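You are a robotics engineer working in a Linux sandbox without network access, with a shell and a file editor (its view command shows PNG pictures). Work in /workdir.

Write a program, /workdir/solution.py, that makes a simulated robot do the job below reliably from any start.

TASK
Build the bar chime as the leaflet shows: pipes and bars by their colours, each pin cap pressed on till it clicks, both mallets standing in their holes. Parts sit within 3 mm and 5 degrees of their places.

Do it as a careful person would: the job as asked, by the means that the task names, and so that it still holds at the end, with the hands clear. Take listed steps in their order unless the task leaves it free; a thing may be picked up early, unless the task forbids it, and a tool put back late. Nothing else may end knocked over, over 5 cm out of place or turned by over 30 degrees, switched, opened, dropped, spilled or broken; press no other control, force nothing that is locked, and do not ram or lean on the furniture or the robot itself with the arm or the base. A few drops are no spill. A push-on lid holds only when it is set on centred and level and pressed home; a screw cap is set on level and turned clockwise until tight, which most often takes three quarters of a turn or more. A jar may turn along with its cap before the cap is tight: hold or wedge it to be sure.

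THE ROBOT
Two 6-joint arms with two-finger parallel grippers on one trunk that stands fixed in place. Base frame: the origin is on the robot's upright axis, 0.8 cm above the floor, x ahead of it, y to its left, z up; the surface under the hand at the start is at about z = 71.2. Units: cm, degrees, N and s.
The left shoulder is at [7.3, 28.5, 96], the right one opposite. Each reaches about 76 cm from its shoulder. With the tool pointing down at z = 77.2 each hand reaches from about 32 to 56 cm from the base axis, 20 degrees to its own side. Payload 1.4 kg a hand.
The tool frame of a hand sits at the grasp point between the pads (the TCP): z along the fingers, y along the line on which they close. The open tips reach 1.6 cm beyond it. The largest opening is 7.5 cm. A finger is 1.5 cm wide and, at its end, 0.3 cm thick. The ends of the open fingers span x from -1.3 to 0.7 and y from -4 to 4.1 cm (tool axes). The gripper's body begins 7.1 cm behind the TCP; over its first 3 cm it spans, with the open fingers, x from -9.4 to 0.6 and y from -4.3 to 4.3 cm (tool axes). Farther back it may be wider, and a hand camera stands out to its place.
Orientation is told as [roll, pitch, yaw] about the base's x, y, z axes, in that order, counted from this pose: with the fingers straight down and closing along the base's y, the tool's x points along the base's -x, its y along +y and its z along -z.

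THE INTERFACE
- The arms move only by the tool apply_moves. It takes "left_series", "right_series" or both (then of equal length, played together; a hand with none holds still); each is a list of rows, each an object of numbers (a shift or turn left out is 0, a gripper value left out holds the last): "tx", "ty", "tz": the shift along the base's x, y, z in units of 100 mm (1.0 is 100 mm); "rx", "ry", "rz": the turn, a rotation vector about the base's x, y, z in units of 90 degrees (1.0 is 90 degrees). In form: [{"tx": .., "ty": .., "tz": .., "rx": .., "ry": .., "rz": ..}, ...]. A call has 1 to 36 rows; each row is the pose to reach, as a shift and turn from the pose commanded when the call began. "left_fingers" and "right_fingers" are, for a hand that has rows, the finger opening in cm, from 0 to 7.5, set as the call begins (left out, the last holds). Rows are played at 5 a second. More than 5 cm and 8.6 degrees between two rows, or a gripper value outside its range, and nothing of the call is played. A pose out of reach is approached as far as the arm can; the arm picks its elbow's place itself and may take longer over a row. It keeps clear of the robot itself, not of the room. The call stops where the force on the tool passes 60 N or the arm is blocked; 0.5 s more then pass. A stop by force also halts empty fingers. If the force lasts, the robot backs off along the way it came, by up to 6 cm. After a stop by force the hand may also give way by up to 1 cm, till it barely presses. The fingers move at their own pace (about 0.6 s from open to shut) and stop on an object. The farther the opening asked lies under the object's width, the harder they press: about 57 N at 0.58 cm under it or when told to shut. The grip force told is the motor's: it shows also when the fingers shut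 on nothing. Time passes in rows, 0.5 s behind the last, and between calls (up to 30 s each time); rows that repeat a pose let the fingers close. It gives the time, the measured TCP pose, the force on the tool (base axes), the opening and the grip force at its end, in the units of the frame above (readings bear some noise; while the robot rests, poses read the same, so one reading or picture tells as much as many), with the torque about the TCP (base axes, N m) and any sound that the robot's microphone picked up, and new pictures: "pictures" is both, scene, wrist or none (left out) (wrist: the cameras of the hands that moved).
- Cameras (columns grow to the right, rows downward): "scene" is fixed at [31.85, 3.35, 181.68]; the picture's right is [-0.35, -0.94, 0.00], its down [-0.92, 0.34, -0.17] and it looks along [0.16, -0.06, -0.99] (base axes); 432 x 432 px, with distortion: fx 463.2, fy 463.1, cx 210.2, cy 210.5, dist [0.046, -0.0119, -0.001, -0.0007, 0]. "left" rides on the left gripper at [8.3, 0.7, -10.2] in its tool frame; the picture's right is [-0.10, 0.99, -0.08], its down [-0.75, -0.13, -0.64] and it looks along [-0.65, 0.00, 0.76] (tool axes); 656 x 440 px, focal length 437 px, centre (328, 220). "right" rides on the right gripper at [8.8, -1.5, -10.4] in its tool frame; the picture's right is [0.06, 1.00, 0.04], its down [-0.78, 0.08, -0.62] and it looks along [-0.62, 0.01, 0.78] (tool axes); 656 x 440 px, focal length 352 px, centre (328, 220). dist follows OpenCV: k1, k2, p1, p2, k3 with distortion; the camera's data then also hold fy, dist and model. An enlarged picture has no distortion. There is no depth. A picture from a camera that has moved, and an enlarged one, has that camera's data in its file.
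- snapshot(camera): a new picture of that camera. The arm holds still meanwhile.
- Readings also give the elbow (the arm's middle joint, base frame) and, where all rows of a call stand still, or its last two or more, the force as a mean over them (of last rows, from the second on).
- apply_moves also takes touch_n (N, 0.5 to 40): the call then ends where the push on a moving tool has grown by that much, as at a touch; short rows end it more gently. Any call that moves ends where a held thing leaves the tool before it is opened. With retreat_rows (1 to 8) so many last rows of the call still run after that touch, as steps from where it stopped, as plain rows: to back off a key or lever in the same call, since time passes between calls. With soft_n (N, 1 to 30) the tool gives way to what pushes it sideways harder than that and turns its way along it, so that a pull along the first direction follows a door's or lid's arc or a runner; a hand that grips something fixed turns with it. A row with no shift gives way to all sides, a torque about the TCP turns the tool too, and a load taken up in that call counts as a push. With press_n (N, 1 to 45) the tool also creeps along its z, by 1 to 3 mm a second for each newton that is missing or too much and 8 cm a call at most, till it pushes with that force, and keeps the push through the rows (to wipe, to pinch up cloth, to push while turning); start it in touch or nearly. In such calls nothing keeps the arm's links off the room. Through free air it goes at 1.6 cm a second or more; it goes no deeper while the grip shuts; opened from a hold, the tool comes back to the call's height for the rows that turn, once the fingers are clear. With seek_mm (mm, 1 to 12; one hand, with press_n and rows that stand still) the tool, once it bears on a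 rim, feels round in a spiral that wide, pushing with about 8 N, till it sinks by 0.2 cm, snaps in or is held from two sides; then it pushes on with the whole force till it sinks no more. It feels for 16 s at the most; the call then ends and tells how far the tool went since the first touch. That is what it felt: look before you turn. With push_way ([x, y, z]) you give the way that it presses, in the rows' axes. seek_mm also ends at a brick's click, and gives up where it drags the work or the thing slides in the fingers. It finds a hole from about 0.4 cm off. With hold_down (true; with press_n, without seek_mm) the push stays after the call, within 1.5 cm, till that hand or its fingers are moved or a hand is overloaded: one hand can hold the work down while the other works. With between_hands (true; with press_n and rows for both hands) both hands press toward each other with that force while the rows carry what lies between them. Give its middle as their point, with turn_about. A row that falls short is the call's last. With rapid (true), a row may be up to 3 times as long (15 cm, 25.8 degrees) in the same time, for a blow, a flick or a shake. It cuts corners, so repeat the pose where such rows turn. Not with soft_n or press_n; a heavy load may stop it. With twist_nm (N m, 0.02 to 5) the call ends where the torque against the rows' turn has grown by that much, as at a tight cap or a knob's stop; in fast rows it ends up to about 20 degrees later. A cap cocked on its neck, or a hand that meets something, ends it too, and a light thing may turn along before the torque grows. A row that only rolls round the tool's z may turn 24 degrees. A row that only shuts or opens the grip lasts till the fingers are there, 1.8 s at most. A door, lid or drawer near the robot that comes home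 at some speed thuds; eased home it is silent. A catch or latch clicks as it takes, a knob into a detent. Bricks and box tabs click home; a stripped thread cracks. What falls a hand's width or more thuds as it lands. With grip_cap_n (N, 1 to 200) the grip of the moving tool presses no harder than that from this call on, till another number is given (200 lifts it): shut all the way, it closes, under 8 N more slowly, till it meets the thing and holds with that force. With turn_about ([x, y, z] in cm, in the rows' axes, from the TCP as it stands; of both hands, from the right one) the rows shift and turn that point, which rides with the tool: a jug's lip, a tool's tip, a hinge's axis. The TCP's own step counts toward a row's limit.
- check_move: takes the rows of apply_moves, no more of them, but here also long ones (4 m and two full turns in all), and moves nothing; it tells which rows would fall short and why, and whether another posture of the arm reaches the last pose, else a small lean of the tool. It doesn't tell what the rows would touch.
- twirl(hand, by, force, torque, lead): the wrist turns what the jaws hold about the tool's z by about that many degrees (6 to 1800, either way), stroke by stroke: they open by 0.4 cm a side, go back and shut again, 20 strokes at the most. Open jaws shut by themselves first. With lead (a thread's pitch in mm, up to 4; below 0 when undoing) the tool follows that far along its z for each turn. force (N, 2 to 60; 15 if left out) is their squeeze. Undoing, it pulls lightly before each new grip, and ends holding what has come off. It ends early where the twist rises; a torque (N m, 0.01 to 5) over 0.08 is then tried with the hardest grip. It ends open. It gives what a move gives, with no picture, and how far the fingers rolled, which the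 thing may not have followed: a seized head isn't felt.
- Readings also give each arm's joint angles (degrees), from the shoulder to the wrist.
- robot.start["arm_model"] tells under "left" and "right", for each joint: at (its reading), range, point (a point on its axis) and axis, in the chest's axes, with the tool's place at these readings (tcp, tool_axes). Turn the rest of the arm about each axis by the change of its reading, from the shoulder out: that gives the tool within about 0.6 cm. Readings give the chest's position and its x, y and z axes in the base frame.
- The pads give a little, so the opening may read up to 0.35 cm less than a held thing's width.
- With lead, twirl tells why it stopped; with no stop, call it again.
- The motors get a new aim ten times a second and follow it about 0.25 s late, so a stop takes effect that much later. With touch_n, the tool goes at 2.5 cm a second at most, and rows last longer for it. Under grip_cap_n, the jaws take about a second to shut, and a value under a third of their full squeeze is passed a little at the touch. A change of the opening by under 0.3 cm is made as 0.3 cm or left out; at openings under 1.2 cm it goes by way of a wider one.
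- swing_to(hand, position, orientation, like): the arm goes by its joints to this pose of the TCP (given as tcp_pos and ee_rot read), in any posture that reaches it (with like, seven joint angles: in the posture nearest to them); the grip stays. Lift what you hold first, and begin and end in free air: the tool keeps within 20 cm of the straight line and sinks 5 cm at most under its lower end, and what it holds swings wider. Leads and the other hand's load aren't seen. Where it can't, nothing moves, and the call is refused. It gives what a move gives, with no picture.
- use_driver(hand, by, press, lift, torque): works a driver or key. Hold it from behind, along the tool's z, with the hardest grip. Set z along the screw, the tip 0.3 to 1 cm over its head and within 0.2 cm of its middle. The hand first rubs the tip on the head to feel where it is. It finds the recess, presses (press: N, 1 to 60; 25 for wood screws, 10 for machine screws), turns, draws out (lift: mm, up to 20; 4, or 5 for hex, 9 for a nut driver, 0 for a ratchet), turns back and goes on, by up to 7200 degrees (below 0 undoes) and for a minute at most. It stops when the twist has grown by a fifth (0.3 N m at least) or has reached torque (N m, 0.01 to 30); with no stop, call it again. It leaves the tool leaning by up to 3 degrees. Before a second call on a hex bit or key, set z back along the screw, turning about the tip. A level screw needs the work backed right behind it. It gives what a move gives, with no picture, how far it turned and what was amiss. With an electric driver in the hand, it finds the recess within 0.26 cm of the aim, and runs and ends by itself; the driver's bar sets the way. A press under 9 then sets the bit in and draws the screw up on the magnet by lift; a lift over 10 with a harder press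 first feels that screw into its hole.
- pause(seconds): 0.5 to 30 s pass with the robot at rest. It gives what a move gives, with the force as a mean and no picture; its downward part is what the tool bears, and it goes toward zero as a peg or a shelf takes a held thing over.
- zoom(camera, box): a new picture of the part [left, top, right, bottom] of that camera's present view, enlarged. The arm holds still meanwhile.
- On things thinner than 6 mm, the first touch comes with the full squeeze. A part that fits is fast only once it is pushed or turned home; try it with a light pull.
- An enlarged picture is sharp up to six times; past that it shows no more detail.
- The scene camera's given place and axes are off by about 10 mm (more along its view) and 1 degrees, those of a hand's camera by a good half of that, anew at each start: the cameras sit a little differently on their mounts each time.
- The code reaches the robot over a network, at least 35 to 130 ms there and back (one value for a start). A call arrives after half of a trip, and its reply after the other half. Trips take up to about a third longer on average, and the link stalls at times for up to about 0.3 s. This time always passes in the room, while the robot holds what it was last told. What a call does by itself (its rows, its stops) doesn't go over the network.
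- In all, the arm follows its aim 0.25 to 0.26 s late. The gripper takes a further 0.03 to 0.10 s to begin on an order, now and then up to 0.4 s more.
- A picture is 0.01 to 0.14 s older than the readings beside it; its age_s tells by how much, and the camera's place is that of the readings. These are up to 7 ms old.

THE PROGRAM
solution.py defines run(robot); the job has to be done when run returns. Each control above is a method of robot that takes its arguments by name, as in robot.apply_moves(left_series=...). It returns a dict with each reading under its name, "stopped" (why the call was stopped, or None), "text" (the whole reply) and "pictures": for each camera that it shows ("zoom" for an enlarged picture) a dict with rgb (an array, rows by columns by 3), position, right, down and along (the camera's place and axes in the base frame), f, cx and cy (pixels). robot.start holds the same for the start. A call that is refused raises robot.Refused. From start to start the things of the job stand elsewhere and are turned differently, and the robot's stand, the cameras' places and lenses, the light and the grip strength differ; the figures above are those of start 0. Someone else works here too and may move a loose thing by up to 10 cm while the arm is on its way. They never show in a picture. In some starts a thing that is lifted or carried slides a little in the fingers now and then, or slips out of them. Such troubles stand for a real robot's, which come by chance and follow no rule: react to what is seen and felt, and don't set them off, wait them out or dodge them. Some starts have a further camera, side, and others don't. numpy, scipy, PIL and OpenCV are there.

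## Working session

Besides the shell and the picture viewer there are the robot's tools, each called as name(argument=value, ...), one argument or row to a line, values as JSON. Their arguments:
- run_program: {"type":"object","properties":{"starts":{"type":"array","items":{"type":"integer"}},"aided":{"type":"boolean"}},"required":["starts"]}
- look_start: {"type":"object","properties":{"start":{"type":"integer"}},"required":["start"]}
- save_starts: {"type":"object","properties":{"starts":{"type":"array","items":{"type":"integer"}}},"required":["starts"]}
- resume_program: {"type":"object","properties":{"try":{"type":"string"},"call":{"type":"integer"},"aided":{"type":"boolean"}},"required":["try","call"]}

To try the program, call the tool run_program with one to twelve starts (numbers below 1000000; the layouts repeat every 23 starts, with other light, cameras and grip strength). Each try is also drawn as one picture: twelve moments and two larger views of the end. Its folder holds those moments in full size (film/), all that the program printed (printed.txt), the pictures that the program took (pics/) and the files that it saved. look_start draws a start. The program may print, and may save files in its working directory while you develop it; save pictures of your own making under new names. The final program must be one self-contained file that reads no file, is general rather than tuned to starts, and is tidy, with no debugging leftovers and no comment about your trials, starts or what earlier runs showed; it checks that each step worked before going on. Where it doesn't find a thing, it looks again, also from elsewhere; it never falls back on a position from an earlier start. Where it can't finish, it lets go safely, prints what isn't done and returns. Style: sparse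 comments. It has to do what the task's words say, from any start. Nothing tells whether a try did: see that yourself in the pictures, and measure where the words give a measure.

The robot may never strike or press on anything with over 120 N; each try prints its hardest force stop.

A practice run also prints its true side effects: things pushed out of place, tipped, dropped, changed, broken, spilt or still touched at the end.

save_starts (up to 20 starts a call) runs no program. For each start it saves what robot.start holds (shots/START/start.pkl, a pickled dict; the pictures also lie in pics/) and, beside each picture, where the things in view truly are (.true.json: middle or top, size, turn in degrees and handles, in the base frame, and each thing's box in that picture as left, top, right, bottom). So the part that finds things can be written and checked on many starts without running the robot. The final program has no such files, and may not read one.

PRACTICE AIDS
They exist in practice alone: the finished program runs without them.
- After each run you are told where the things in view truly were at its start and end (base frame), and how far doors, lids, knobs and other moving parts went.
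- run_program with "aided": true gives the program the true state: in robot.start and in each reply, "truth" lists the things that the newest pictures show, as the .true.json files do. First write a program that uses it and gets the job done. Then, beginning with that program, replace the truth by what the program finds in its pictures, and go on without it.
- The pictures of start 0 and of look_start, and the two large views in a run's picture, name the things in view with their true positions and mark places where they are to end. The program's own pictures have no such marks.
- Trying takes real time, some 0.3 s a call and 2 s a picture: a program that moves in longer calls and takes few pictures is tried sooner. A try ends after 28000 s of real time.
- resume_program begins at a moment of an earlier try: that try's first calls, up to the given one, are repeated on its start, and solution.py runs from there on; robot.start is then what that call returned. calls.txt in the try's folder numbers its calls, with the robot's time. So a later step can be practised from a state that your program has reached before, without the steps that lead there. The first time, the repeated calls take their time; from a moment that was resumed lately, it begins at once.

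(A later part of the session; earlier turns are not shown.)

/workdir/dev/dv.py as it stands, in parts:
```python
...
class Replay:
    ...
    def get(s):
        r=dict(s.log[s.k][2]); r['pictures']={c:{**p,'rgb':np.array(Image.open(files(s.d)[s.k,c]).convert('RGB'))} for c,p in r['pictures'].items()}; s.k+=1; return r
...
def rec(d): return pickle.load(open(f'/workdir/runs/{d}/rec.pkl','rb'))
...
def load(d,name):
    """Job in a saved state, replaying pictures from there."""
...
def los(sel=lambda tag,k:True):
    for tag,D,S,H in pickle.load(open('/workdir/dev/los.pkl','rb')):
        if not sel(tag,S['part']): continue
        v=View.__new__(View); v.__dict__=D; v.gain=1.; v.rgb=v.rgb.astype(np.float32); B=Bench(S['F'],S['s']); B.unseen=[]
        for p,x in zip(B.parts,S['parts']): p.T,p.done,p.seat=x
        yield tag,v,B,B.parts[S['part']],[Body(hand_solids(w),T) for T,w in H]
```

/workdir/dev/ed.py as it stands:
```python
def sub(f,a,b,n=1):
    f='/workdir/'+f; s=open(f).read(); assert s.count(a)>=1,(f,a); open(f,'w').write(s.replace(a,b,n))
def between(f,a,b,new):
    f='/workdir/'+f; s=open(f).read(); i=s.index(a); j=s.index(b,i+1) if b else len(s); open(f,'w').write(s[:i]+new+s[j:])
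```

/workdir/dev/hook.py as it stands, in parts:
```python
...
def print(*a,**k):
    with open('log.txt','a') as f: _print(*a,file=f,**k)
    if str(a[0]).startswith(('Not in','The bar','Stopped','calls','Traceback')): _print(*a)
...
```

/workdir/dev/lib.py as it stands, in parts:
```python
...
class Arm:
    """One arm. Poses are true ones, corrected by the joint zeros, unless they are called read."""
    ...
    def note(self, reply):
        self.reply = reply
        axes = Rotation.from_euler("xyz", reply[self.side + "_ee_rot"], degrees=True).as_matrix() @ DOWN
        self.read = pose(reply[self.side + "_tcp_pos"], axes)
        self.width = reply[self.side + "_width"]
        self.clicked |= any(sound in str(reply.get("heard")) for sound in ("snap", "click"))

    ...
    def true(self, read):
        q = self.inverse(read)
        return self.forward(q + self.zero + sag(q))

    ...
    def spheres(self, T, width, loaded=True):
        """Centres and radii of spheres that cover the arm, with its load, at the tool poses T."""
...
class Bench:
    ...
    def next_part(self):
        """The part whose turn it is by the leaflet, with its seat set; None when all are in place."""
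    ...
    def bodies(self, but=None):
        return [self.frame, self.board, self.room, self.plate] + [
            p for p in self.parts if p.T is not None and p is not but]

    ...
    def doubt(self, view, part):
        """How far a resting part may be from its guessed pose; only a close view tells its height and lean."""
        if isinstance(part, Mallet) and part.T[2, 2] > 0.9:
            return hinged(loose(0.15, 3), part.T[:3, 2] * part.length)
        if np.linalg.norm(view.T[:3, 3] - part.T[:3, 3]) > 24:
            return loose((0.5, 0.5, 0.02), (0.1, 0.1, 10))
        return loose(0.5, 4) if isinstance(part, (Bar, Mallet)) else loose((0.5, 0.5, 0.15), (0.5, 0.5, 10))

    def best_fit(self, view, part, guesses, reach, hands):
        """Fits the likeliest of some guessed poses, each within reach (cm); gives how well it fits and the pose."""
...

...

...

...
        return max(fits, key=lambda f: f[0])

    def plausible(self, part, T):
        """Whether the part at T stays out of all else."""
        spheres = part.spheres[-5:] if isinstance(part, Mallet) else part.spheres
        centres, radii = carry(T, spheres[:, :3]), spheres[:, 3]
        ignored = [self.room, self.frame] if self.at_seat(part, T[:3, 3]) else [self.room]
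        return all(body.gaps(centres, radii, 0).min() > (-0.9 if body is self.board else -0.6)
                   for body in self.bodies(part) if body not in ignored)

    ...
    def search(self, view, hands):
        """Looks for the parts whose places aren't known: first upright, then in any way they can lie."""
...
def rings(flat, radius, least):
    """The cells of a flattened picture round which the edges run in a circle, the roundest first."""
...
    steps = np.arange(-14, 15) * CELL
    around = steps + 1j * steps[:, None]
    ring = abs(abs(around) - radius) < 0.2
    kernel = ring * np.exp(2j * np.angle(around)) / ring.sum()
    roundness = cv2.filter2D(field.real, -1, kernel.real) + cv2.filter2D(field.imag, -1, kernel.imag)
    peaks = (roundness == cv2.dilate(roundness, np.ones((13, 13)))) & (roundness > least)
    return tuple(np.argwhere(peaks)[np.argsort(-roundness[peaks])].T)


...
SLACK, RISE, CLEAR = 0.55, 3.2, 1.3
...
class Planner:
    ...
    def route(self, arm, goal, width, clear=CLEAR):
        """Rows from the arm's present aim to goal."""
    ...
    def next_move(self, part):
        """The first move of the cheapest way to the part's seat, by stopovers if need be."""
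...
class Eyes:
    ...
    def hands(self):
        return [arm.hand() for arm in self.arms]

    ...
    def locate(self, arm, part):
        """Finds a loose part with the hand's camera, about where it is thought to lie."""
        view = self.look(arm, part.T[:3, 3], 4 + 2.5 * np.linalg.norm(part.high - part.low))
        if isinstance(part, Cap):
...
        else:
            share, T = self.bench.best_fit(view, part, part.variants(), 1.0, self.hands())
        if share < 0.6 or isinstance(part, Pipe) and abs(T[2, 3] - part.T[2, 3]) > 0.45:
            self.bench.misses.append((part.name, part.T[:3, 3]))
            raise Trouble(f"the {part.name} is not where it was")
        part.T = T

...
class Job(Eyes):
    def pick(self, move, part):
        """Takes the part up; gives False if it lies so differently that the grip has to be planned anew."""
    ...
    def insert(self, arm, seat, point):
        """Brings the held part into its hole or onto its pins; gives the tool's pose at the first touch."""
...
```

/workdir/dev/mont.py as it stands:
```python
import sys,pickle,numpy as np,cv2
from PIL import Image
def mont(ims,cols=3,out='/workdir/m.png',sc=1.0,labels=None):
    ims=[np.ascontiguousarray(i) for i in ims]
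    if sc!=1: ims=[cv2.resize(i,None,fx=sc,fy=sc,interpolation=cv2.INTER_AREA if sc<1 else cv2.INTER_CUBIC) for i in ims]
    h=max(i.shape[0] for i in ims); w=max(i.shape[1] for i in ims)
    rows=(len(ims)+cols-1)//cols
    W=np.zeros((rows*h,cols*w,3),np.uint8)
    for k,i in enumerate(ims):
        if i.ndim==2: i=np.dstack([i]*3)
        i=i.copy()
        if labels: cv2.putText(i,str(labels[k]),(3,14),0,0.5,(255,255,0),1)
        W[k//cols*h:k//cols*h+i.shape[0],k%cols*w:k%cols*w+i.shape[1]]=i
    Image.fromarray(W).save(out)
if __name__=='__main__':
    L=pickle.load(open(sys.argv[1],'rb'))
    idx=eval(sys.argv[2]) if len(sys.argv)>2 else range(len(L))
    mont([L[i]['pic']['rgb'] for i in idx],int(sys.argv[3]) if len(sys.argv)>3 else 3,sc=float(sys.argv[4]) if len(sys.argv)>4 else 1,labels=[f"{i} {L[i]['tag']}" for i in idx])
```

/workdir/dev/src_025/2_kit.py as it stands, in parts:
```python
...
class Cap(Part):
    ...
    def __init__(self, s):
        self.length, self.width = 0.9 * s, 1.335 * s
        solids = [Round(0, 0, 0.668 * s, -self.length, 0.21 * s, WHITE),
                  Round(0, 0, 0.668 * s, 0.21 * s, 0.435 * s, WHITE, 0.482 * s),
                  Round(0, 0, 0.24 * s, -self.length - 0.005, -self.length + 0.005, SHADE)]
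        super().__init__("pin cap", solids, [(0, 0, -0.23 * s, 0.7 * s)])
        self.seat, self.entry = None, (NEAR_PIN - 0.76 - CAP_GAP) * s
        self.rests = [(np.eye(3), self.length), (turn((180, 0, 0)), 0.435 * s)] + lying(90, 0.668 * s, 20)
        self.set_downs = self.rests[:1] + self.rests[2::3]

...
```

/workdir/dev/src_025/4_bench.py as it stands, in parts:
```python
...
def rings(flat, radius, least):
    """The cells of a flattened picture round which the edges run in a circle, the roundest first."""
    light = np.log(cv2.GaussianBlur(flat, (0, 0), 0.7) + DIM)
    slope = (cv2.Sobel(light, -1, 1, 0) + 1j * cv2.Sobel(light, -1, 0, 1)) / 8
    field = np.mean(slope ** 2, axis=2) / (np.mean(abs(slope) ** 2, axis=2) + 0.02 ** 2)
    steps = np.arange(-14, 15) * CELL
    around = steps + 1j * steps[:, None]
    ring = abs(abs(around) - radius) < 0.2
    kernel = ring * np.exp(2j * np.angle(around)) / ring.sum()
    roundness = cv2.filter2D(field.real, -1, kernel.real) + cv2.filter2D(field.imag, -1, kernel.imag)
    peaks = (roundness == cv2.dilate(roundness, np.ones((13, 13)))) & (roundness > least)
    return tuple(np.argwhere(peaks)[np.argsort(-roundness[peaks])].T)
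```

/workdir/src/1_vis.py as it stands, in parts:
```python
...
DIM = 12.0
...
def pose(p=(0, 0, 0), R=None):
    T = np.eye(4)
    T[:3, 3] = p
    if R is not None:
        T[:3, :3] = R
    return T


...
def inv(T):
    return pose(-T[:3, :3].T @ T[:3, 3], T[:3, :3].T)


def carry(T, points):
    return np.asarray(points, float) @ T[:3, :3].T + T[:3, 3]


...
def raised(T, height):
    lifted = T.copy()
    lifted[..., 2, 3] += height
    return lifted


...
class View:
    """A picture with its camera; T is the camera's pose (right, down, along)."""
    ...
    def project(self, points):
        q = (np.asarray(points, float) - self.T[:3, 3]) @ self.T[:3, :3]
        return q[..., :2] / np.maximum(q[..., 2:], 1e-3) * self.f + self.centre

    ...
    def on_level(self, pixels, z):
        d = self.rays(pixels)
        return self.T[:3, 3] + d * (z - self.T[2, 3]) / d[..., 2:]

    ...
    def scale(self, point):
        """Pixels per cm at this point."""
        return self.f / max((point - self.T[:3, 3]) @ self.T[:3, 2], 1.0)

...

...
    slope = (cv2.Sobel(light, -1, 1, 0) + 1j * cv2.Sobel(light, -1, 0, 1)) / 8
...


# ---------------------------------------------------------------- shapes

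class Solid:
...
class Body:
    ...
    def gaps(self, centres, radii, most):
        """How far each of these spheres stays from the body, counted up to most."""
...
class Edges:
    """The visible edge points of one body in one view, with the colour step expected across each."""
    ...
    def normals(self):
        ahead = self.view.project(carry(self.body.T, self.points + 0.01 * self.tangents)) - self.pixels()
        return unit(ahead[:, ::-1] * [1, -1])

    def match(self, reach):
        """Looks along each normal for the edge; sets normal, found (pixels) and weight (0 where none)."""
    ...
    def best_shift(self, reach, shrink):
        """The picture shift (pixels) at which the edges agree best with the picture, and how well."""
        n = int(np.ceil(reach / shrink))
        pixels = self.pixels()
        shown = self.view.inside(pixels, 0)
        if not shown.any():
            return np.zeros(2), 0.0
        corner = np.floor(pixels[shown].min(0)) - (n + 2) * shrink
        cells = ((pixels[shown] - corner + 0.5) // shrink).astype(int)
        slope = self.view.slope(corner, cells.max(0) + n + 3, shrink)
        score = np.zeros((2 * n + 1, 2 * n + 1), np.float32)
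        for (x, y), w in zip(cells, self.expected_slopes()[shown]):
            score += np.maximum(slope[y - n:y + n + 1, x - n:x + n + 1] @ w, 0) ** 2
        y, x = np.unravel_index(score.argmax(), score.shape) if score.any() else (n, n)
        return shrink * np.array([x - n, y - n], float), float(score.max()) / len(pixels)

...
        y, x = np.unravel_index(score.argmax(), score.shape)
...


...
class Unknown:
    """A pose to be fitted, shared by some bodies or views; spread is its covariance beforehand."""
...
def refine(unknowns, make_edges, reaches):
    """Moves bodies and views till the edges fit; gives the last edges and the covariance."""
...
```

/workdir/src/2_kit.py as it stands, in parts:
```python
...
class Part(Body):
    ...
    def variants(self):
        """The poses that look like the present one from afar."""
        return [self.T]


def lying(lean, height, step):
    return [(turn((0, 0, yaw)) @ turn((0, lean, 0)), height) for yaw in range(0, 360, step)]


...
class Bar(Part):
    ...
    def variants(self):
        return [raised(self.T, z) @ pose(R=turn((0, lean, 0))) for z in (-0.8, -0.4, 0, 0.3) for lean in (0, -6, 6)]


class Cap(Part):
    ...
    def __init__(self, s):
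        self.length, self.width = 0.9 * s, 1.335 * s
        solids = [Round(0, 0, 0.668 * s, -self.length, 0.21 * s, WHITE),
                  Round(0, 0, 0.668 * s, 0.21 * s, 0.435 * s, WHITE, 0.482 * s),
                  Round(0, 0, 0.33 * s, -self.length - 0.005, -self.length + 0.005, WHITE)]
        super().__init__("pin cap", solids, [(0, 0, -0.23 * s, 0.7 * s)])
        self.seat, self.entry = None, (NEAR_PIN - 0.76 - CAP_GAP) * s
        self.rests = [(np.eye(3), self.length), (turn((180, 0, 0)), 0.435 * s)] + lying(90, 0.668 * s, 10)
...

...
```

View /workdir/m.png

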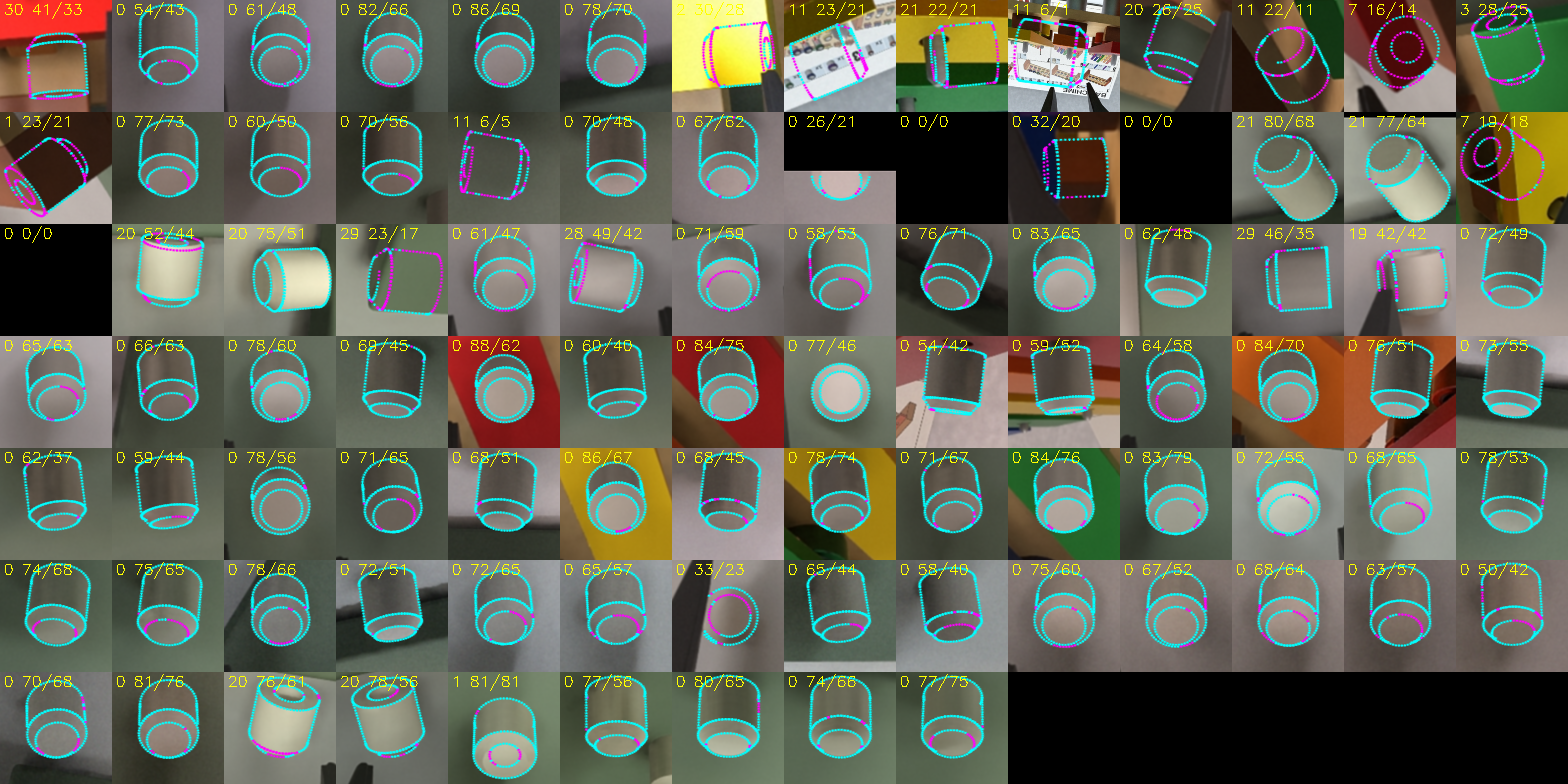

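```bash
cd /workdir/dev && cat > e1.py <<'E'
from ed import *
f='src/1_vis.py'
sub(f,"0.04 / self.gain)","0.04)")
sub(f,'''# ---------------------------------------------------------------- shapes
''','''def grain(rgb, floor):
    """The way the edges run at each pixel, as a complex number with twice the angle of their normal."""
    light = np.log(cv2.GaussianBlur(rgb, (0, 0), 0.7) + DIM)
    slope = (cv2.Sobel(light, -1, 1, 0) + 1j * cv2.Sobel(light, -1, 0, 1)) / 8
    return np.mean(slope ** 2, axis=2) / (np.mean(abs(slope) ** 2, axis=2) + floor ** 2)


# ---------------------------------------------------------------- shapes
''')
sub(f,'''float(score.max()) / len(pixels)
''','''float(score.max()) / len(pixels)

    def best_run(self, field, reach):
        """The picture shift at which the most edge runs with the field's grain, and how much of it (cm)."""
        pixels, n = self.pixels(), int(reach)
        lengths = 7.5 / np.exp(-cdist(pixels, pixels) ** 2 / 18).sum(1) / self.view.scale(self.body.T[:3, 3])
        field, score = np.pad(field, n), np.zeros((2 * n + 1, 2 * n + 1))
        for (x, y), way, length in zip(pixels.round().astype(int), (self.normals() @ [1, -1j]) ** 2, lengths):
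            score += length * ((field[y:y + 2 * n + 1, x:x + 2 * n + 1] * way).real - 0.1)
        y, x = np.unravel_index(score.argmax(), score.shape)
        return np.array([x - n, y - n], float), score.max()
''')
f='src/4_bench.py'
between(f,"    light = np.log(cv2.GaussianBlur(flat","    steps = np.arange(-14","    field = grain(flat, 0.02)\n")
sub(f,'''    def plausible(self''','''    def fit_cap(self, view, cap, hands):
        """As best_fit, for a close view of a cap, which may be as grey as the table."""
        known, others, ranked, fits = cap.T, self.bodies(cap) + hands, [], [(0, None)]
        field = grain(view.rgb, 0.006)
        view.rgb, view.gain = cv2.GaussianBlur(view.rgb, (0, 0), 0.8), 3.0

        def merit(length):
            return length / 5 + 0.1 * (cap.T[:3, 2] @ known[:3, 2] > 0.9)

        for cap.T in cap.variants():
            shift, length = Edges(view, cap, hands, spacing=3, limit=150).best_run(field, 55)
            moved = view.on_level(view.project(cap.T[:3, 3]) + shift, cap.T[2, 3])
            ranked.append((merit(length), pose(moved, cap.T[:3, :3])))
        for _, cap.T in sorted(ranked, key=lambda r: -r[0])[:8]:
            refine([Unknown([cap], self.doubt(view, cap))], lambda: [Edges(view, cap, others, spacing=3)], (4, 3, 3, 2))
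            if self.plausible(cap, cap.T):
                fits.append((merit(Edges(view, cap, hands, spacing=2).best_run(field, 0)[1]), cap.T))
        cap.T = known
        return max(fits, key=lambda f: f[0])

    def plausible(self''')
f='src/2_kit.py'
sub(f,"lying(90, 0.668 * s, 20)\n        self.set_downs = self.rests[:1] + self.rests[2::3]","lying(90, 0.668 * s, 10)\n        self.set_downs = self.rests[:1] + self.rests[2::6]")
f='src/6_eyes.py'
sub(f,"""        share, T = self.bench.best_fit(view, part, part.variants(), 1.0, self.hands())
""","""        if isinstance(part, Cap):
            share, T = self.bench.fit_cap(view, part, self.hands())
        else:
            share, T = self.bench.best_fit(view, part, part.variants(), 1.0, self.hands())
""")
E
python e1.py; cat ../src/*.py > lib.py; cat > x8.py <<'E'
from dv import *
out=[]
for tag,v,B,p,H in los(lambda t,k:12<=k<18):
    T0=p.T; s,T=B.fit_cap(v,p,H)
    out.append(f"{tag[1:]}={s*100:.0f}"+('' if T is None or T[2,2]>.9 else 'U' if T[2,2]<-.9 else 'L%.0f'%np.degrees(np.arctan2(T[1,2],T[0,2]))))
print(*out)
E
python x8.py; sed -n 119,128p ../runs/025_start11/log.txt | cut -c1-330; grep -n -A8 "^390 pin" ../runs/025_start8/log.txt | cut -c1-250
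```

```text
20_9:388=56L-88 20_9:406=99 20_9:431=107 20_9:456=142 20_9:486=149 20_9:513=136 23_1:418=66L90 23_1:448=31U 23_1:451=37L-165 23_1:468=9L91 23_10:416=33L-91 23_10:460=12L94 23_10:518=29L-134 23_10:541=51L7 23_10:561=36L98 23_2:399=134 23_2:426=109 23_2:454=124 23_2:481=12 23_2:499=124 23_2:533=119 23_2:555=50 23_2:593=10L140 23_2:610=28L170 23_2:628=10L150 23_8:350=136L-176 23_8:367=133L-176 23_8:384=44L5 23_8:397=10L0 23_8:421=93L-177 23_8:424=120L-176 23_8:488=36L-90 25_10:399=112 25_10:424=76L-101 25_10:442=125 25_10:469=104 25_10:486=134 25_10:499=143 25_10:525=113 25_10:589=74L-93 25_10:592=80L-94 25_10:609=129 25_11:399=116 25_11:442=115 25_11:566=136 25_11:690=85 25_11:814=152 25_11:857=107 25_11:981=144 25_11:1024=134 25_11:1062=88 25_11:1102=107 25_11:1178=111 25_11:1221=145 25_11:1307=131 25_11:1347=127 25_11:1472=105 25_11:1573=107 25_11:1698=137 25_11:1823=122 25_11:1858=119 25_11:1925=147 25_11:1969=119 25_11:2094=133 25_11:2122=124 25_11:2167=144 25_24:431=144 25_24:455=126 25_24:480=121 25_24:504=136 25_24:529=128 25_24:553=131 25_26:392=135 25_26:419=128 25_26:445=125 25_26:478=113 25_26:482=59 25_26:497=115 25_26:522=105 25_6:378=129 25_6:403=120 25_6:429=121 25_6:455=108 25_6:482=90 25_6:507=121 25_6:520=138 25_8:389=111L-176 25_8:457=124L-176 25_8:483=139 25_8:507=132 25_8:531=140 25_8:556=131 25_8:580=135
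397 pin cap left (10, 0, 1.15)  755.5
   dip (2.4, -0.15) [-0.05  0.01 -0.1 ] [ 0.08 -0.06  0.4 ]
   moved [-0.28 -0.2   0.16] width -0.15 hold [ 0.22  0.    0.21  0.    0.25 -0.  ]
   dip (2.6, 1.5) [ 0.04 -0.02 -0.06] [ 0.07 -0.09  0.19]
   sight 410  [0.66, 0.9, 0.78, 0.82] foot [ 0.23 -0.07  1.6 ] lean [ 1.  -0.7] dhold [-0.1  0.   0.2 -0.5  1.4  0.1] lag [ 0.07 -0.09  0.18]
   dip (1.2, np.float64(-0.95)) [-0.02 -0.04 -0.05] [ 0.07 -0.06  0.21]
   sight 414  [0.83, 0.96, 0.81, 0.82] foot [-0.   -0.03 -0.79] lean [-0.   0.3] dhold [ 0.  -0.  -0.   0.1  0.1 -0. ] lag [ 0.07 -0.06  0.21]
   press [([1, 0, 14], '', ''), ([-1, 1, 19], '', ''), ([0, 1, 24], '', ''), ([2, -1, 27], '', ''), ([1, 0, 33], '', ''), ([2, 0, 40], '', ''), ([0, 0, 46], '', ''), ([4, 0, -1], '', '')]
   sight 427  [0.95, 0.93, 0.79, 0.83] foot [-0.03  0.01 -0.8 ] lean [0.5 0.2] dhold  lag [-0.1  -0.   -0.24]
Looking again: the pin cap doesn't sit in its place.
120:390 pin cap right (125, 0, 1.4) relay 760.9
121-Looking again: right arm: out of reach.
122-SURVEY 403 pinc -21,-13,-7.2; pinc -19,-29,-7.2; pinc -22,-27,-7.2; pinc -23,-31,-7.2; pinc -17,-39,-7.2; pinc -25,-7,-8.6; malm -1,-25,8.7; malm -1,-34,8.7
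123-kept 403 call 403
124-403 pin cap left (0, 0, 1.15)  795.0
125-406 pin cap right (125, 0, 1.4) relay 799.9
126-Looking again: right arm: out of reach.
127-SURVEY 419 pinc -21,-13,-7.2; pinc -19,-29,-7.2; pinc -22,-27,-7.2; pinc -23,-31,-7.2; pinc -17,-39,-7.2; pinc -25,-7,-8.6; malm -1,-25,8.7; malm -1,-34,8.7
128-kept 419 call 419
```

```bash
cd /workdir/dev && cat > x9.py <<'E'
from dv import *
for d in sorted(x.split('/')[-1] for x in glob.glob('../runs/025_*')):
  for k,l in enumerate(rec(d)):
    t=l[2].get('text','')
    if 'out of reach' in t: print(d,k,[x for x in t.split('\n') if not x.startswith(('left_','right_','chest','time_s')) or 'joint angles' in x])
E
python x9.py; sed -n 389,394p ../runs/025_start8/calls.txt | cut -c1-250
```

```text
025_start11 1040 ['left_joint angles: [-7.1, 47.7, 0.0, 76.8, 76.0, 63.8, 46.2]', 'left hand out of reach, approached as far as the arm can: row 7 (row 7: the arm would meet the other arm; short by 0.7 cm and 0.0 degrees)', 'right_joint angles: [76.8, 47.2, 0.0, 61.2, 41.3, 130.8, 51.8]', "left joints allow a turn about the tool's z of: [0.0, -10.0]"]
025_start11 1128 ['left_joint angles: [6.2, 15.4, 0.0, 165.6, -68.2, 82.2, -4.1]', "left hand out of reach, approached as far as the arm can: row 7 (row 7: the arm would meet the robot's body; short by 0.6 cm and 1.0 degrees)", 'right_joint angles: [-2.9, -27.1, 0.0, 129.9, 56.8, 41.3, -69.7]', "left joints allow a turn about the tool's z of: [90.0, 0.0]", 'stops so far: 1']
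025_start11 1539 ['left_joint angles: [13.7, 11.1, 0.0, 144.7, -29.8, 89.3, -2.4]', "left hand out of reach, approached as far as the arm can: row 7 (row 7: the arm would meet the robot's body; short by 0.6 cm and 1.0 degrees)", 'right_joint angles: [34.4, -37.0, 0.0, 144.4, 22.9, 69.2, -19.7]', "left joints allow a turn about the tool's z of: [120.0, 0.0]", 'stops so far: 4']
025_start8 392 ['left_joint angles: [-27.6, -25.3, 0.0, 108.9, 70.9, 92.0, 0.6]', 'right_joint angles: [52.5, 17.1, 0.0, 128.8, 8.0, 109.2, 28.4]', "right hand out of reach, approached as far as the arm can: row 20 (row 20: the arm would meet the robot's body; short by 1.5 cm and 0.0 degrees)", "right joints allow a turn about the tool's z of: [0.0, -150.0]"]
025_start8 408 ['left_joint angles: [-27.0, -25.5, 0.0, 109.1, 71.0, 92.3, 1.0]', 'right_joint angles: [53.7, 18.4, 0.0, 125.8, 12.7, 113.2, 36.7]', "right hand out of reach, approached as far as the arm can: row 20 (row 20: the arm would meet the robot's body; short by 1.2 cm and 0.0 degrees)", "right joints allow a turn about the tool's z of: [0.0, -160.0]"]
025_start8 424 ['left_joint angles: [-27.4, -25.3, 0.0, 108.8, 71.0, 92.0, 0.7]', 'right_joint angles: [52.4, 17.8, 0.0, 128.1, 8.5, 109.2, 29.0]', "right hand out of reach, approached as far as the arm can: row 20 (row 20: the arm would meet the robot's body; short by 1.3 cm and 0.0 degrees)", "right joints allow a turn about the tool's z of: [0.0, -150.0]"]
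025_start8 440 ['left_joint angles: [-27.0, -24.9, 0.0, 108.4, 71.4, 92.3, 0.9]', 'right_joint angles: [57.0, 26.6, 0.0, 115.5, 24.1, 118.9, 29.3]', "right hand out of reach, approached as far as the arm can: row 20 (row 20: the arm would meet the robot's body; short by 1.2 cm and 0.0 degrees)", "right joints allow a turn about the tool's z of: [0.0, -150.0]"]
389 772.5 s apply_moves
390 772.6 s zoom
391 787.9 s apply_moves
392 792.5 s apply_moves
393 793.4 s swing_to
394 795.0 s apply_moves
```

```bash
cd /workdir/dev && cat > x9.py <<'E'
from dv import *
d='025_start8'; J,S=load(d,'st_390'); B=J.bench; p=B.next_part(); m=J.plan.next_move(p); a=m.arm
rows=J.plan.route(a,raised(m.pick,RISE),3.6); print(a.side,len(rows),m.pick[:3,3],p.T[:3,3])
for k in range(44,len(rows),2):
    for T in (rows[k],a.true(rows[k])):
        c,r=a.spheres(T,2.4); g=B.trunk.gaps(c,r,5); i=g.argmin(); print(k,T[:3,3],g.min().round(2),i-len(g),c[i],r[i],end=' | ')
    print()
print(a.zero,a.mount[:3,3])
E
python x9.py
```

```text
right 21 [30.6  -2.31 73.01] [31.36 -2.07 71.86]
[ 1.06 -0.52 -0.78 -2.67  0.05  2.66] [ 7.41 -0.86 -9.1 ]
```

```bash
cd /workdir/dev && sed -i 's/range(44,len(rows),2)/range(14,len(rows))/' x9.py && python x9.py; python - <<'E'
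import sys; sys.path.insert(0,'/workdir/dev')
from dv import *
for d,n,k in (('025_start8',390,392),('025_start8',390,408),('025_start8',390,440),('025_start11',1100,1128),('025_start11',1470,1539)):
    J,S=load(d,f'st_{n}'); a=J.arms[d[-1]=='8']; a.note(rec(d)[k+1][2]); 
    told=inv(Arm(J.robot,a.side).read)@View(J.robot.start['pictures'][a.side]).told
    print(k,'tcp',a.read[:3,3],'z',a.read[:3,2],'cam',carry(a.read,told[:3,3]),'cam fit',carry(a.read,a.mount[:3,3]), 'w',a.width)
    c,r=a.spheres(a.read,a.width); g=J.bench.trunk.gaps(c,r,5); i=g.argmin(); print('    ',g.min().round(2),i-len(g),c[i],r[i])
E
```

```text
right 21 [30.6  -2.31 73.01] [31.36 -2.07 71.86]
14 [ 38.32 -13.6   86.2 ] 5.0 -104 [ 38.4  -12.33  84.58] 0.15026315789473685 | 14 [ 39.05 -12.15  86.81] 5.0 -104 [ 39.24 -10.8   85.25] 0.15026315789473685 | 
15 [ 37.36 -11.41  84.09] 5.0 -104 [ 37.41 -10.14  82.47] 0.15026315789473685 | 15 [38.03 -9.89 84.71] 5.0 -104 [38.18 -8.53 83.16] 0.15026315789473685 | 
16 [36.1  -9.37 82.  ] 5.0 -104 [36.12 -8.08 80.38] 0.15026315789473685 | 16 [36.7  -7.77 82.62] 5.0 -104 [36.8  -6.4  81.08] 0.15026315789473685 | 
17 [34.56 -7.49 79.94] 4.32 -8 [ 24.02 -10.6   84.14] 1.9 | 17 [35.08 -5.83 80.57] 4.63 -8 [24.33 -8.95 84.21] 1.9 | 
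18 [32.76 -5.81 77.92] 2.61 -8 [22.31 -9.39 81.99] 1.9 | 18 [33.19 -4.09 78.56] 2.84 -8 [22.54 -7.68 82.06] 1.9 | 
19 [31.14 -4.64 76.34] 1.08 -8 [20.78 -8.6  80.3 ] 1.9 | 19 [31.5  -2.87 76.98] 1.26 -8 [20.96 -6.85 80.37] 1.9 | 
20 [30.27 -4.12 75.57] 0.27 -8 [19.97 -8.27 79.47] 1.9 | 20 [30.6  -2.32 76.21] 0.41 -8 [20.11 -6.5  79.54] 1.9 | 
[ 1.06 -0.52 -0.78 -2.67  0.05  2.66] [ 7.41 -0.86 -9.1 ]
392 tcp [30.32 -4.02 81.22] z [ 0.51  0.13 -0.85] cam [19.   -8.38 85.86] cam fit [20.03 -8.22 85.1 ] w 2.49
     0.59 -8 [20.03 -8.22 85.1 ] 1.9
408 tcp [30.4  -3.84 81.46] z [ 0.53  0.06 -0.85] cam [18.58 -6.64 86.05] cam fit [19.63 -6.63 85.3 ] w 2.49
     0.35 -8 [19.63 -6.63 85.3 ] 1.9
440 tcp [30.44 -3.73 80.72] z [ 0.52 -0.09 -0.85] cam [19.1  -6.83 86.24] cam fit [20.14 -6.87 85.47] w 2.49
     0.87 -8 [20.14 -6.87 85.47] 1.9
1128 tcp [41.03 24.18 84.28] z [ 0.9  -0.24 -0.35] cam [29.36 28.06 80.71] cam fit [29.56 27.02 80.66] w 1.18
     1.59 -3 [ 19.46  28.54 101.85] 5.0
1539 tcp [45.3  20.56 85.52] z [ 0.81 -0.21 -0.55] cam [33.16 24.56 84.68] cam fit [33.34 23.52 84.51] w 1.16
     5.0 -104 [46.41 21.05 84.3 ] 0.15026315789473685
```

```bash
cd /workdir && grep "^M" runs/026_start24/log.txt | cut -c3-42 | paste - - - - | cut -c1-170; grep -A28 "^612 mallet" runs/025_start8/log.txt | cut -c1-175; grep -A14 "^675 mallet" runs/025_start10/log.txt | grep sight| cut -c1-175
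```

```text
A held head [0.22 0.22 0.27] true [[60.7	A open head [ 1.25 -0.08 -0.13] true [[6	A away head [ 0.73 -0.24  0.05] true [[6	B held head [0.39 0.49 0.05] true [[60.8
B down head [ 0.28  0.4  -0.05] true [[6	B open head [ 0.48  0.05 -0.08] true [[6	B away head [ 0.53  0.11 -0.12] true [[6	C held head [-0.12  0.13  0.16] true [[6
C down head [-0.06  0.15 -0.12] true [[6	C open head [-0.3   0.46 -0.12] true [[6	C away head [-0.25  0.47 -0.12] true [[6	E held head [0.03 0.35 0.12] true [[60.6
E down head [-0.02  0.34 -0.11] true [[6	E open head [-0.36  0.19 -0.04] true [[6	E away head [ 0.03  0.35 -0.12] true [[6	A held head [-0.01  0.22  0.34] true [[6
A open head [-0.38  0.29 -0.08] true [[6	A away head [-0.52  0.23 -0.03] true [[6	B held head [0.26 0.16 0.17] true [[60.7	B down head [ 0.24  0.15 -0.11] true [[6
B open head [ 0.61  0.13 -0.16] true [[6	B away head [ 0.57  0.14 -0.12] true [[6	C held head [-0.02  0.24  0.16] true [[6	C down head [-0.08  0.22 -0.13] true [[6
C open head [-0.12  0.23 -0.16] true [[6	C away head [-0.1   0.26 -0.12] true [[6	E held head [0.01 0.15 0.16] true [[60.6	E down head [-0.06  0.22 -0.12] true [[6
E open head [-0.3   0.15 -0.05] true [[6	E away head [-0.05  0.25 -0.12] true [[6	A held head [-0.07  0.26  0.3 ] true [[6	A open head [-0.54  0.17 -0.02] true [[6
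A away head [-0.25  0.29 -0.12] true [[6	B held head [0.01 0.4  0.22] true [[60.6	B down head [-0.27  0.25 -0.01] true [[6	B open head [-0.68  0.24  0.03] true [[6
B away head [-0.24  0.42 -0.13] true [[6	C held head [-0.04  0.26  0.14] true [[6	C down head [-0.09  0.22 -0.11] true [[6	C open head [-0.07  0.27 -0.19] true [[6
C away head [-0.04  0.29 -0.12] true [[6	E held head [-0.02  0.2   0.29] true [[6	E down head [-0.02  0.16 -0.12] true [[6	E open head [-0.37  0.03 -0.02] true [[6
E away head [-0.01  0.16 -0.12] true [[6			
612 mallet left (60, 0, 0.5)  1270.8
   dip (2.4, -0.15) [ 0.04  0.07 -0.41] [ 0.1  -0.07  0.32]
   moved [0.27 0.21 0.01] width -0.2 hold [ 0.21  0.   -0.07  0.    0.25 -0.  ]
   dip (2.6, 1.5) [-0.22  0.06 -0.08] [0.01 0.02 0.3 ]
   sight 626  [0.97, 0.99, 0.0, 0.0, 0.81, 0.74] foot [-0.02 -0.11  2.02] lean [ 1.  -0.1] dhold [-0.1 -0.   0.  -0.   1.  -0.1] lag [0.   0.02 0.29]
   dip (1.2, np.float64(-0.95)) [ 0.01  0.05 -0.07] [ 0.09 -0.09  0.98]
   sight 631  [1.0, 0.97, 0.0, 0.0, 0.81, 0.69] foot [ 0.15 -0.03 -0.09] lean [-0.1 -0.1] dhold [ 0.   0.   0.  -0.   0.5  0. ] lag [ 0.26 -0.06  0.97]
   dip (2.6, 1.5) [-0.13  0.04 -0.1 ] [ 0.04 -0.03  0.28]
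   sight 636  [0.97, 1.0, 0.0, 0.0, 0.83, 0.72] foot [0.04 0.01 1.67] lean [ 0.  -0.2] dhold [-0.  -0.   0.  -0.  -0.2 -0. ] lag [ 0.04 -0.03  0.28]
   dip (1.2, np.float64(-0.95)) [ 0.01 -0.12 -0.06] [ 0.34 -0.14  1.04]
   sight 641  [0.99, 0.98, 0.0, 0.0, 0.81, 0.75] foot [ 0.91 -0.19 -0.05] lean [-1.5  0. ] dhold [-0. -0. -0. -0. -0. -0.] lag [ 0.79 -0.13  1.04]
   dip (2.6, 1.5) [-0.19  0.   -0.23] [ 0.01 -0.06  0.18]
   sight 646  [0.99, 1.0, 0.0, 0.0, 0.81, 0.72] foot [ 0.03 -0.1   1.55] lean [ 0.2 -0. ] dhold [ 0.   0.  -0.  -0.   0.1 -0. ] lag [ 0.02 -0.05  0.17]
   dip (1.2, np.float64(-0.95)) [ 0.03 -0.04 -0.15] [ 0.24 -0.13  0.98]
   sight 651  [1.0, 0.99, 0.0, 0.0, 0.81, 0.7] foot [ 0.66 -0.22 -0.03] lean [-1.   0.3] dhold [-0.  -0.   0.  -0.   0.1 -0. ] lag [ 0.59 -0.2   0.98]
   dip (2.6, 1.5) [-0.16 -0.08 -0.1 ] [ 0.02 -0.11  0.13]
   sight 656  [1.0, 0.99, 0.0, 0.0, 0.83, 0.73] foot [ 0.09 -0.04  1.59] lean [ 0.  -0.1] dhold [ 0.  0. -0. -0.  0.  0.] lag [ 0.03 -0.11  0.12]
   dip (1.2, np.float64(-0.95)) [-0.04 -0.12 -0.11] [ 0.32 -0.15  1.02]
   sight 661  [1.0, 0.99, 0.0, 0.0, 0.84, 0.76] foot [ 0.89 -0.27 -0.03] lean [-1.5  0.4] dhold [-0.  -0.   0.  -0.  -0.1 -0. ] lag [ 0.77 -0.23  1.02]
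   dip (2.6, 1.5) [ 0.01 -0.01 -0.25] [0.07 0.09 0.01]
   sight 666  [0.97, 1.0, 0.0, 0.0, 0.79, 0.73] foot [0.11 0.03 1.43] lean [0.2 0.1] dhold [ 0.   0.  -0.  -0.   0.2 -0. ] lag [0.07 0.09 0.01]
   dip (1.2, np.float64(-0.95)) [ 0.05 -0.09 -0.16] [ 0.02 -0.1   0.12]
   sight 671  [0.99, 0.99, 0.0, 0.0, 0.78, 0.73] foot [ 0.    0.01 -0.87] lean [ 0.  -0.1] dhold [ 0.   0.   0.  -0.   0.1 -0. ] lag [ 0.04 -0.08  0.11]
   sight 677 ALT [0.98, 0.98, 0.0, 0.0, 0.84, 0.76] foot [ 0.11  0.05 -2.99] lean [-1.2  1.9] dhold  lag [-0.1   0.02 -0.42]
677 mallet right (50, 0, 0.5)  1306.9
   dip (2.4, -0.15) [-0.08 -0.06 -0.23] [0.03 0.   0.28]
   moved [-0.18 -0.32 -0.29] width -0.11 hold [ 0.12  0.    0.05  0.    0.34 -0.  ]
   dip (2.6, 1.5) [-0.12  0.06 -0.2 ] [-0.21  0.04 -0.24]
   sight 691 ALT [0.95, 0.99, 0.66, 0.0, 0.78, 0.81] foot [0.46 0.85 1.63] lean [-1.5 -1.8] dhold [-0.1  0.   0.  -1.3 -2.3  0.3] lag [-0.21  0.04 -0.25]
   sight 689  [0.99, 0.98, 0.83, 0.0, 0.86, 0.86] foot [-0.03 -0.01  1.83] lean [ 0.3 -0. ] dhold [-0.1 -0.  -0.   0.1  0.1 -0.2] lag [-0.03  0.17  0.21]
   sight 694  [0.93, 0.97, 0.78, 0.0, 0.87, 0.86] foot [ 0.2  -0.05 -0.08] lean [ 1.  -0.1] dhold [-0.   0.   0.   0.1  1.8 -0.2] lag [0.51 0.13 0.74]
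   sight 699  [0.97, 1.0, 0.8, 0.0, 0.86, 0.87] foot [-0.51 -0.07  1.69] lean [ 2.5 -0.2] dhold [-0.  -0.   0.  -0.1  0.3  0. ] lag [-0.15  0.1   0.01]
   sight 704  [0.97, 0.96, 0.86, 0.0, 0.88, 0.86] foot [ 0.57 -0.17 -0.01] lean [-0.3  0.1] dhold [-0.   0.  -0.   0.   0.7 -0.1] lag [ 0.65 -0.07  0.95]
   sight 709  [0.99, 0.99, 0.87, 0.0, 0.86, 0.86] foot [-0.22  0.06  1.75] lean [ 1.2 -0.3] dhold [ 0.  -0.  -0.  -0.1  0.1  0. ] lag [-0.14  0.12  0.23]
   sight 714  [0.96, 0.97, 0.67, 1.0, 0.86, 0.85] foot [ 0.14  0.03 -0.67] lean [ 0.2 -0.1] dhold [-0.  -0.   0.  -0.1 -0.  -0.1] lag [0.   0.17 0.34]
```

```bash
cd /workdir && python - <<'E'
import glob,re,collections
import numpy as np
R=collections.defaultdict(list); N=collections.Counter()
for f in sorted(glob.glob('runs/02[235]_*/log.txt')):
    if '025_start11' in f: continue
    L=open(f).read().split('\n'); kind=None
    for a,b in zip(L,L[1:]):
        m=re.match(r'\d+ (.*) (left|right) \(',a)
        if m: kind=m[1].split()[-1]
        if a.startswith('   dip (1.2') and 'foot' in b:
            v=np.array(re.search(r'foot \[(.*?)\]',b)[1].split(),float); N[kind]+=1
            if v[2]<(-.3 if kind!='bar' else -.9):
                R[kind].append(v)
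                if kind=='mallet': print(f[5:16],b[9:95])
for k,v in R.items(): print(k,len(v),N[k],np.percentile(np.hypot(*np.array(v)[:,:2].T),[50,90,100]).round(2))
E
```

```text
025_start10 714  [0.96, 0.97, 0.67, 1.0, 0.86, 0.85] foot [ 0.14  0.03 -0.67] lean [ 0.2 -0.1] dho
025_start10 739  [0.99, 0.97, 0.48, 0.61, 0.73, 0.79] foot [-0.05 -0.07 -1.06] lean [0.2 0.5] dhol
025_start24 605  [1.0, 0.98, 0.76, 0.0, 0.78, 0.66] foot [ 0.17  0.04 -0.46] lean [-1.5 -0.2] dhol
025_start24 640  [1.0, 0.99, 0.0, 0.55, 0.85, 0.66] foot [ 0.12 -0.22 -1.07] lean [0.  0.8] dhold 
025_start26 627  [0.97, 1.0, 0.0, 0.0, 0.67, 0.4] foot [ 0.    0.01 -0.55] lean [0.1 0.2] dhold [-
025_start26 663  [0.96, 1.0, 0.0, 0.0, 0.72, 0.41] foot [ 0.02  0.05 -1.01] lean [0.  0.3] dhold [
025_start26 688  [0.99, 0.99, 0.71, 0.62, 0.86, 0.57] foot [ 0.09 -0.07 -0.56] lean [ 0.4 -0. ] dh
025_start26 724  [1.0, 0.98, 0.0, 0.0, 0.84, 0.72] foot [ 0.03 -0.09 -0.61] lean [0.2 0.2] dhold [
025_start6/ 583  [0.96, 0.84, 0.81, 0.0, 0.82, 0.76] foot [ 0.05  0.01 -0.89] lean [0.2 0. ] dhold
025_start6/ 609  [1.0, 1.0, 0.73, 0.0, 0.87, 0.73] foot [-0.05 -0.11 -0.65] lean [ 1.  -0.1] dhold
025_start8/ 671  [0.99, 0.99, 0.0, 0.0, 0.78, 0.73] foot [ 0.    0.01 -0.87] lean [ 0.  -0.1] dhol
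025_start8/ 696  [0.93, 0.95, 0.0, 0.0, 0.82, 0.8] foot [ 0.24 -0.16 -1.02] lean [0.3 0.3] dhold [
025_start8/ 731  [0.95, 0.93, 0.09, 0.0, 0.81, 0.78] foot [ 0.23 -0.09 -1.01] lean [-0.   0.1] dho
025_start8/ 786  [1.0, 0.94, 0.0, 0.0, 0.85, 0.72] foot [ 0.13  0.03 -0.65] lean [-0.2 -0.2] dhold
025_start8/ 821  [0.96, 0.97, 0.77, 0.0, 0.83, 0.81] foot [ 0.29  0.06 -0.34] lean [-0.4 -0.1] dho
pipe 61 81 [0.06 0.09 0.1 ]
bar 55 58 [0.08 0.13 0.33]
cap 36 41 [0.04 0.07 0.74]
mallet 15 25 [0.12 0.27 0.3 ]
```

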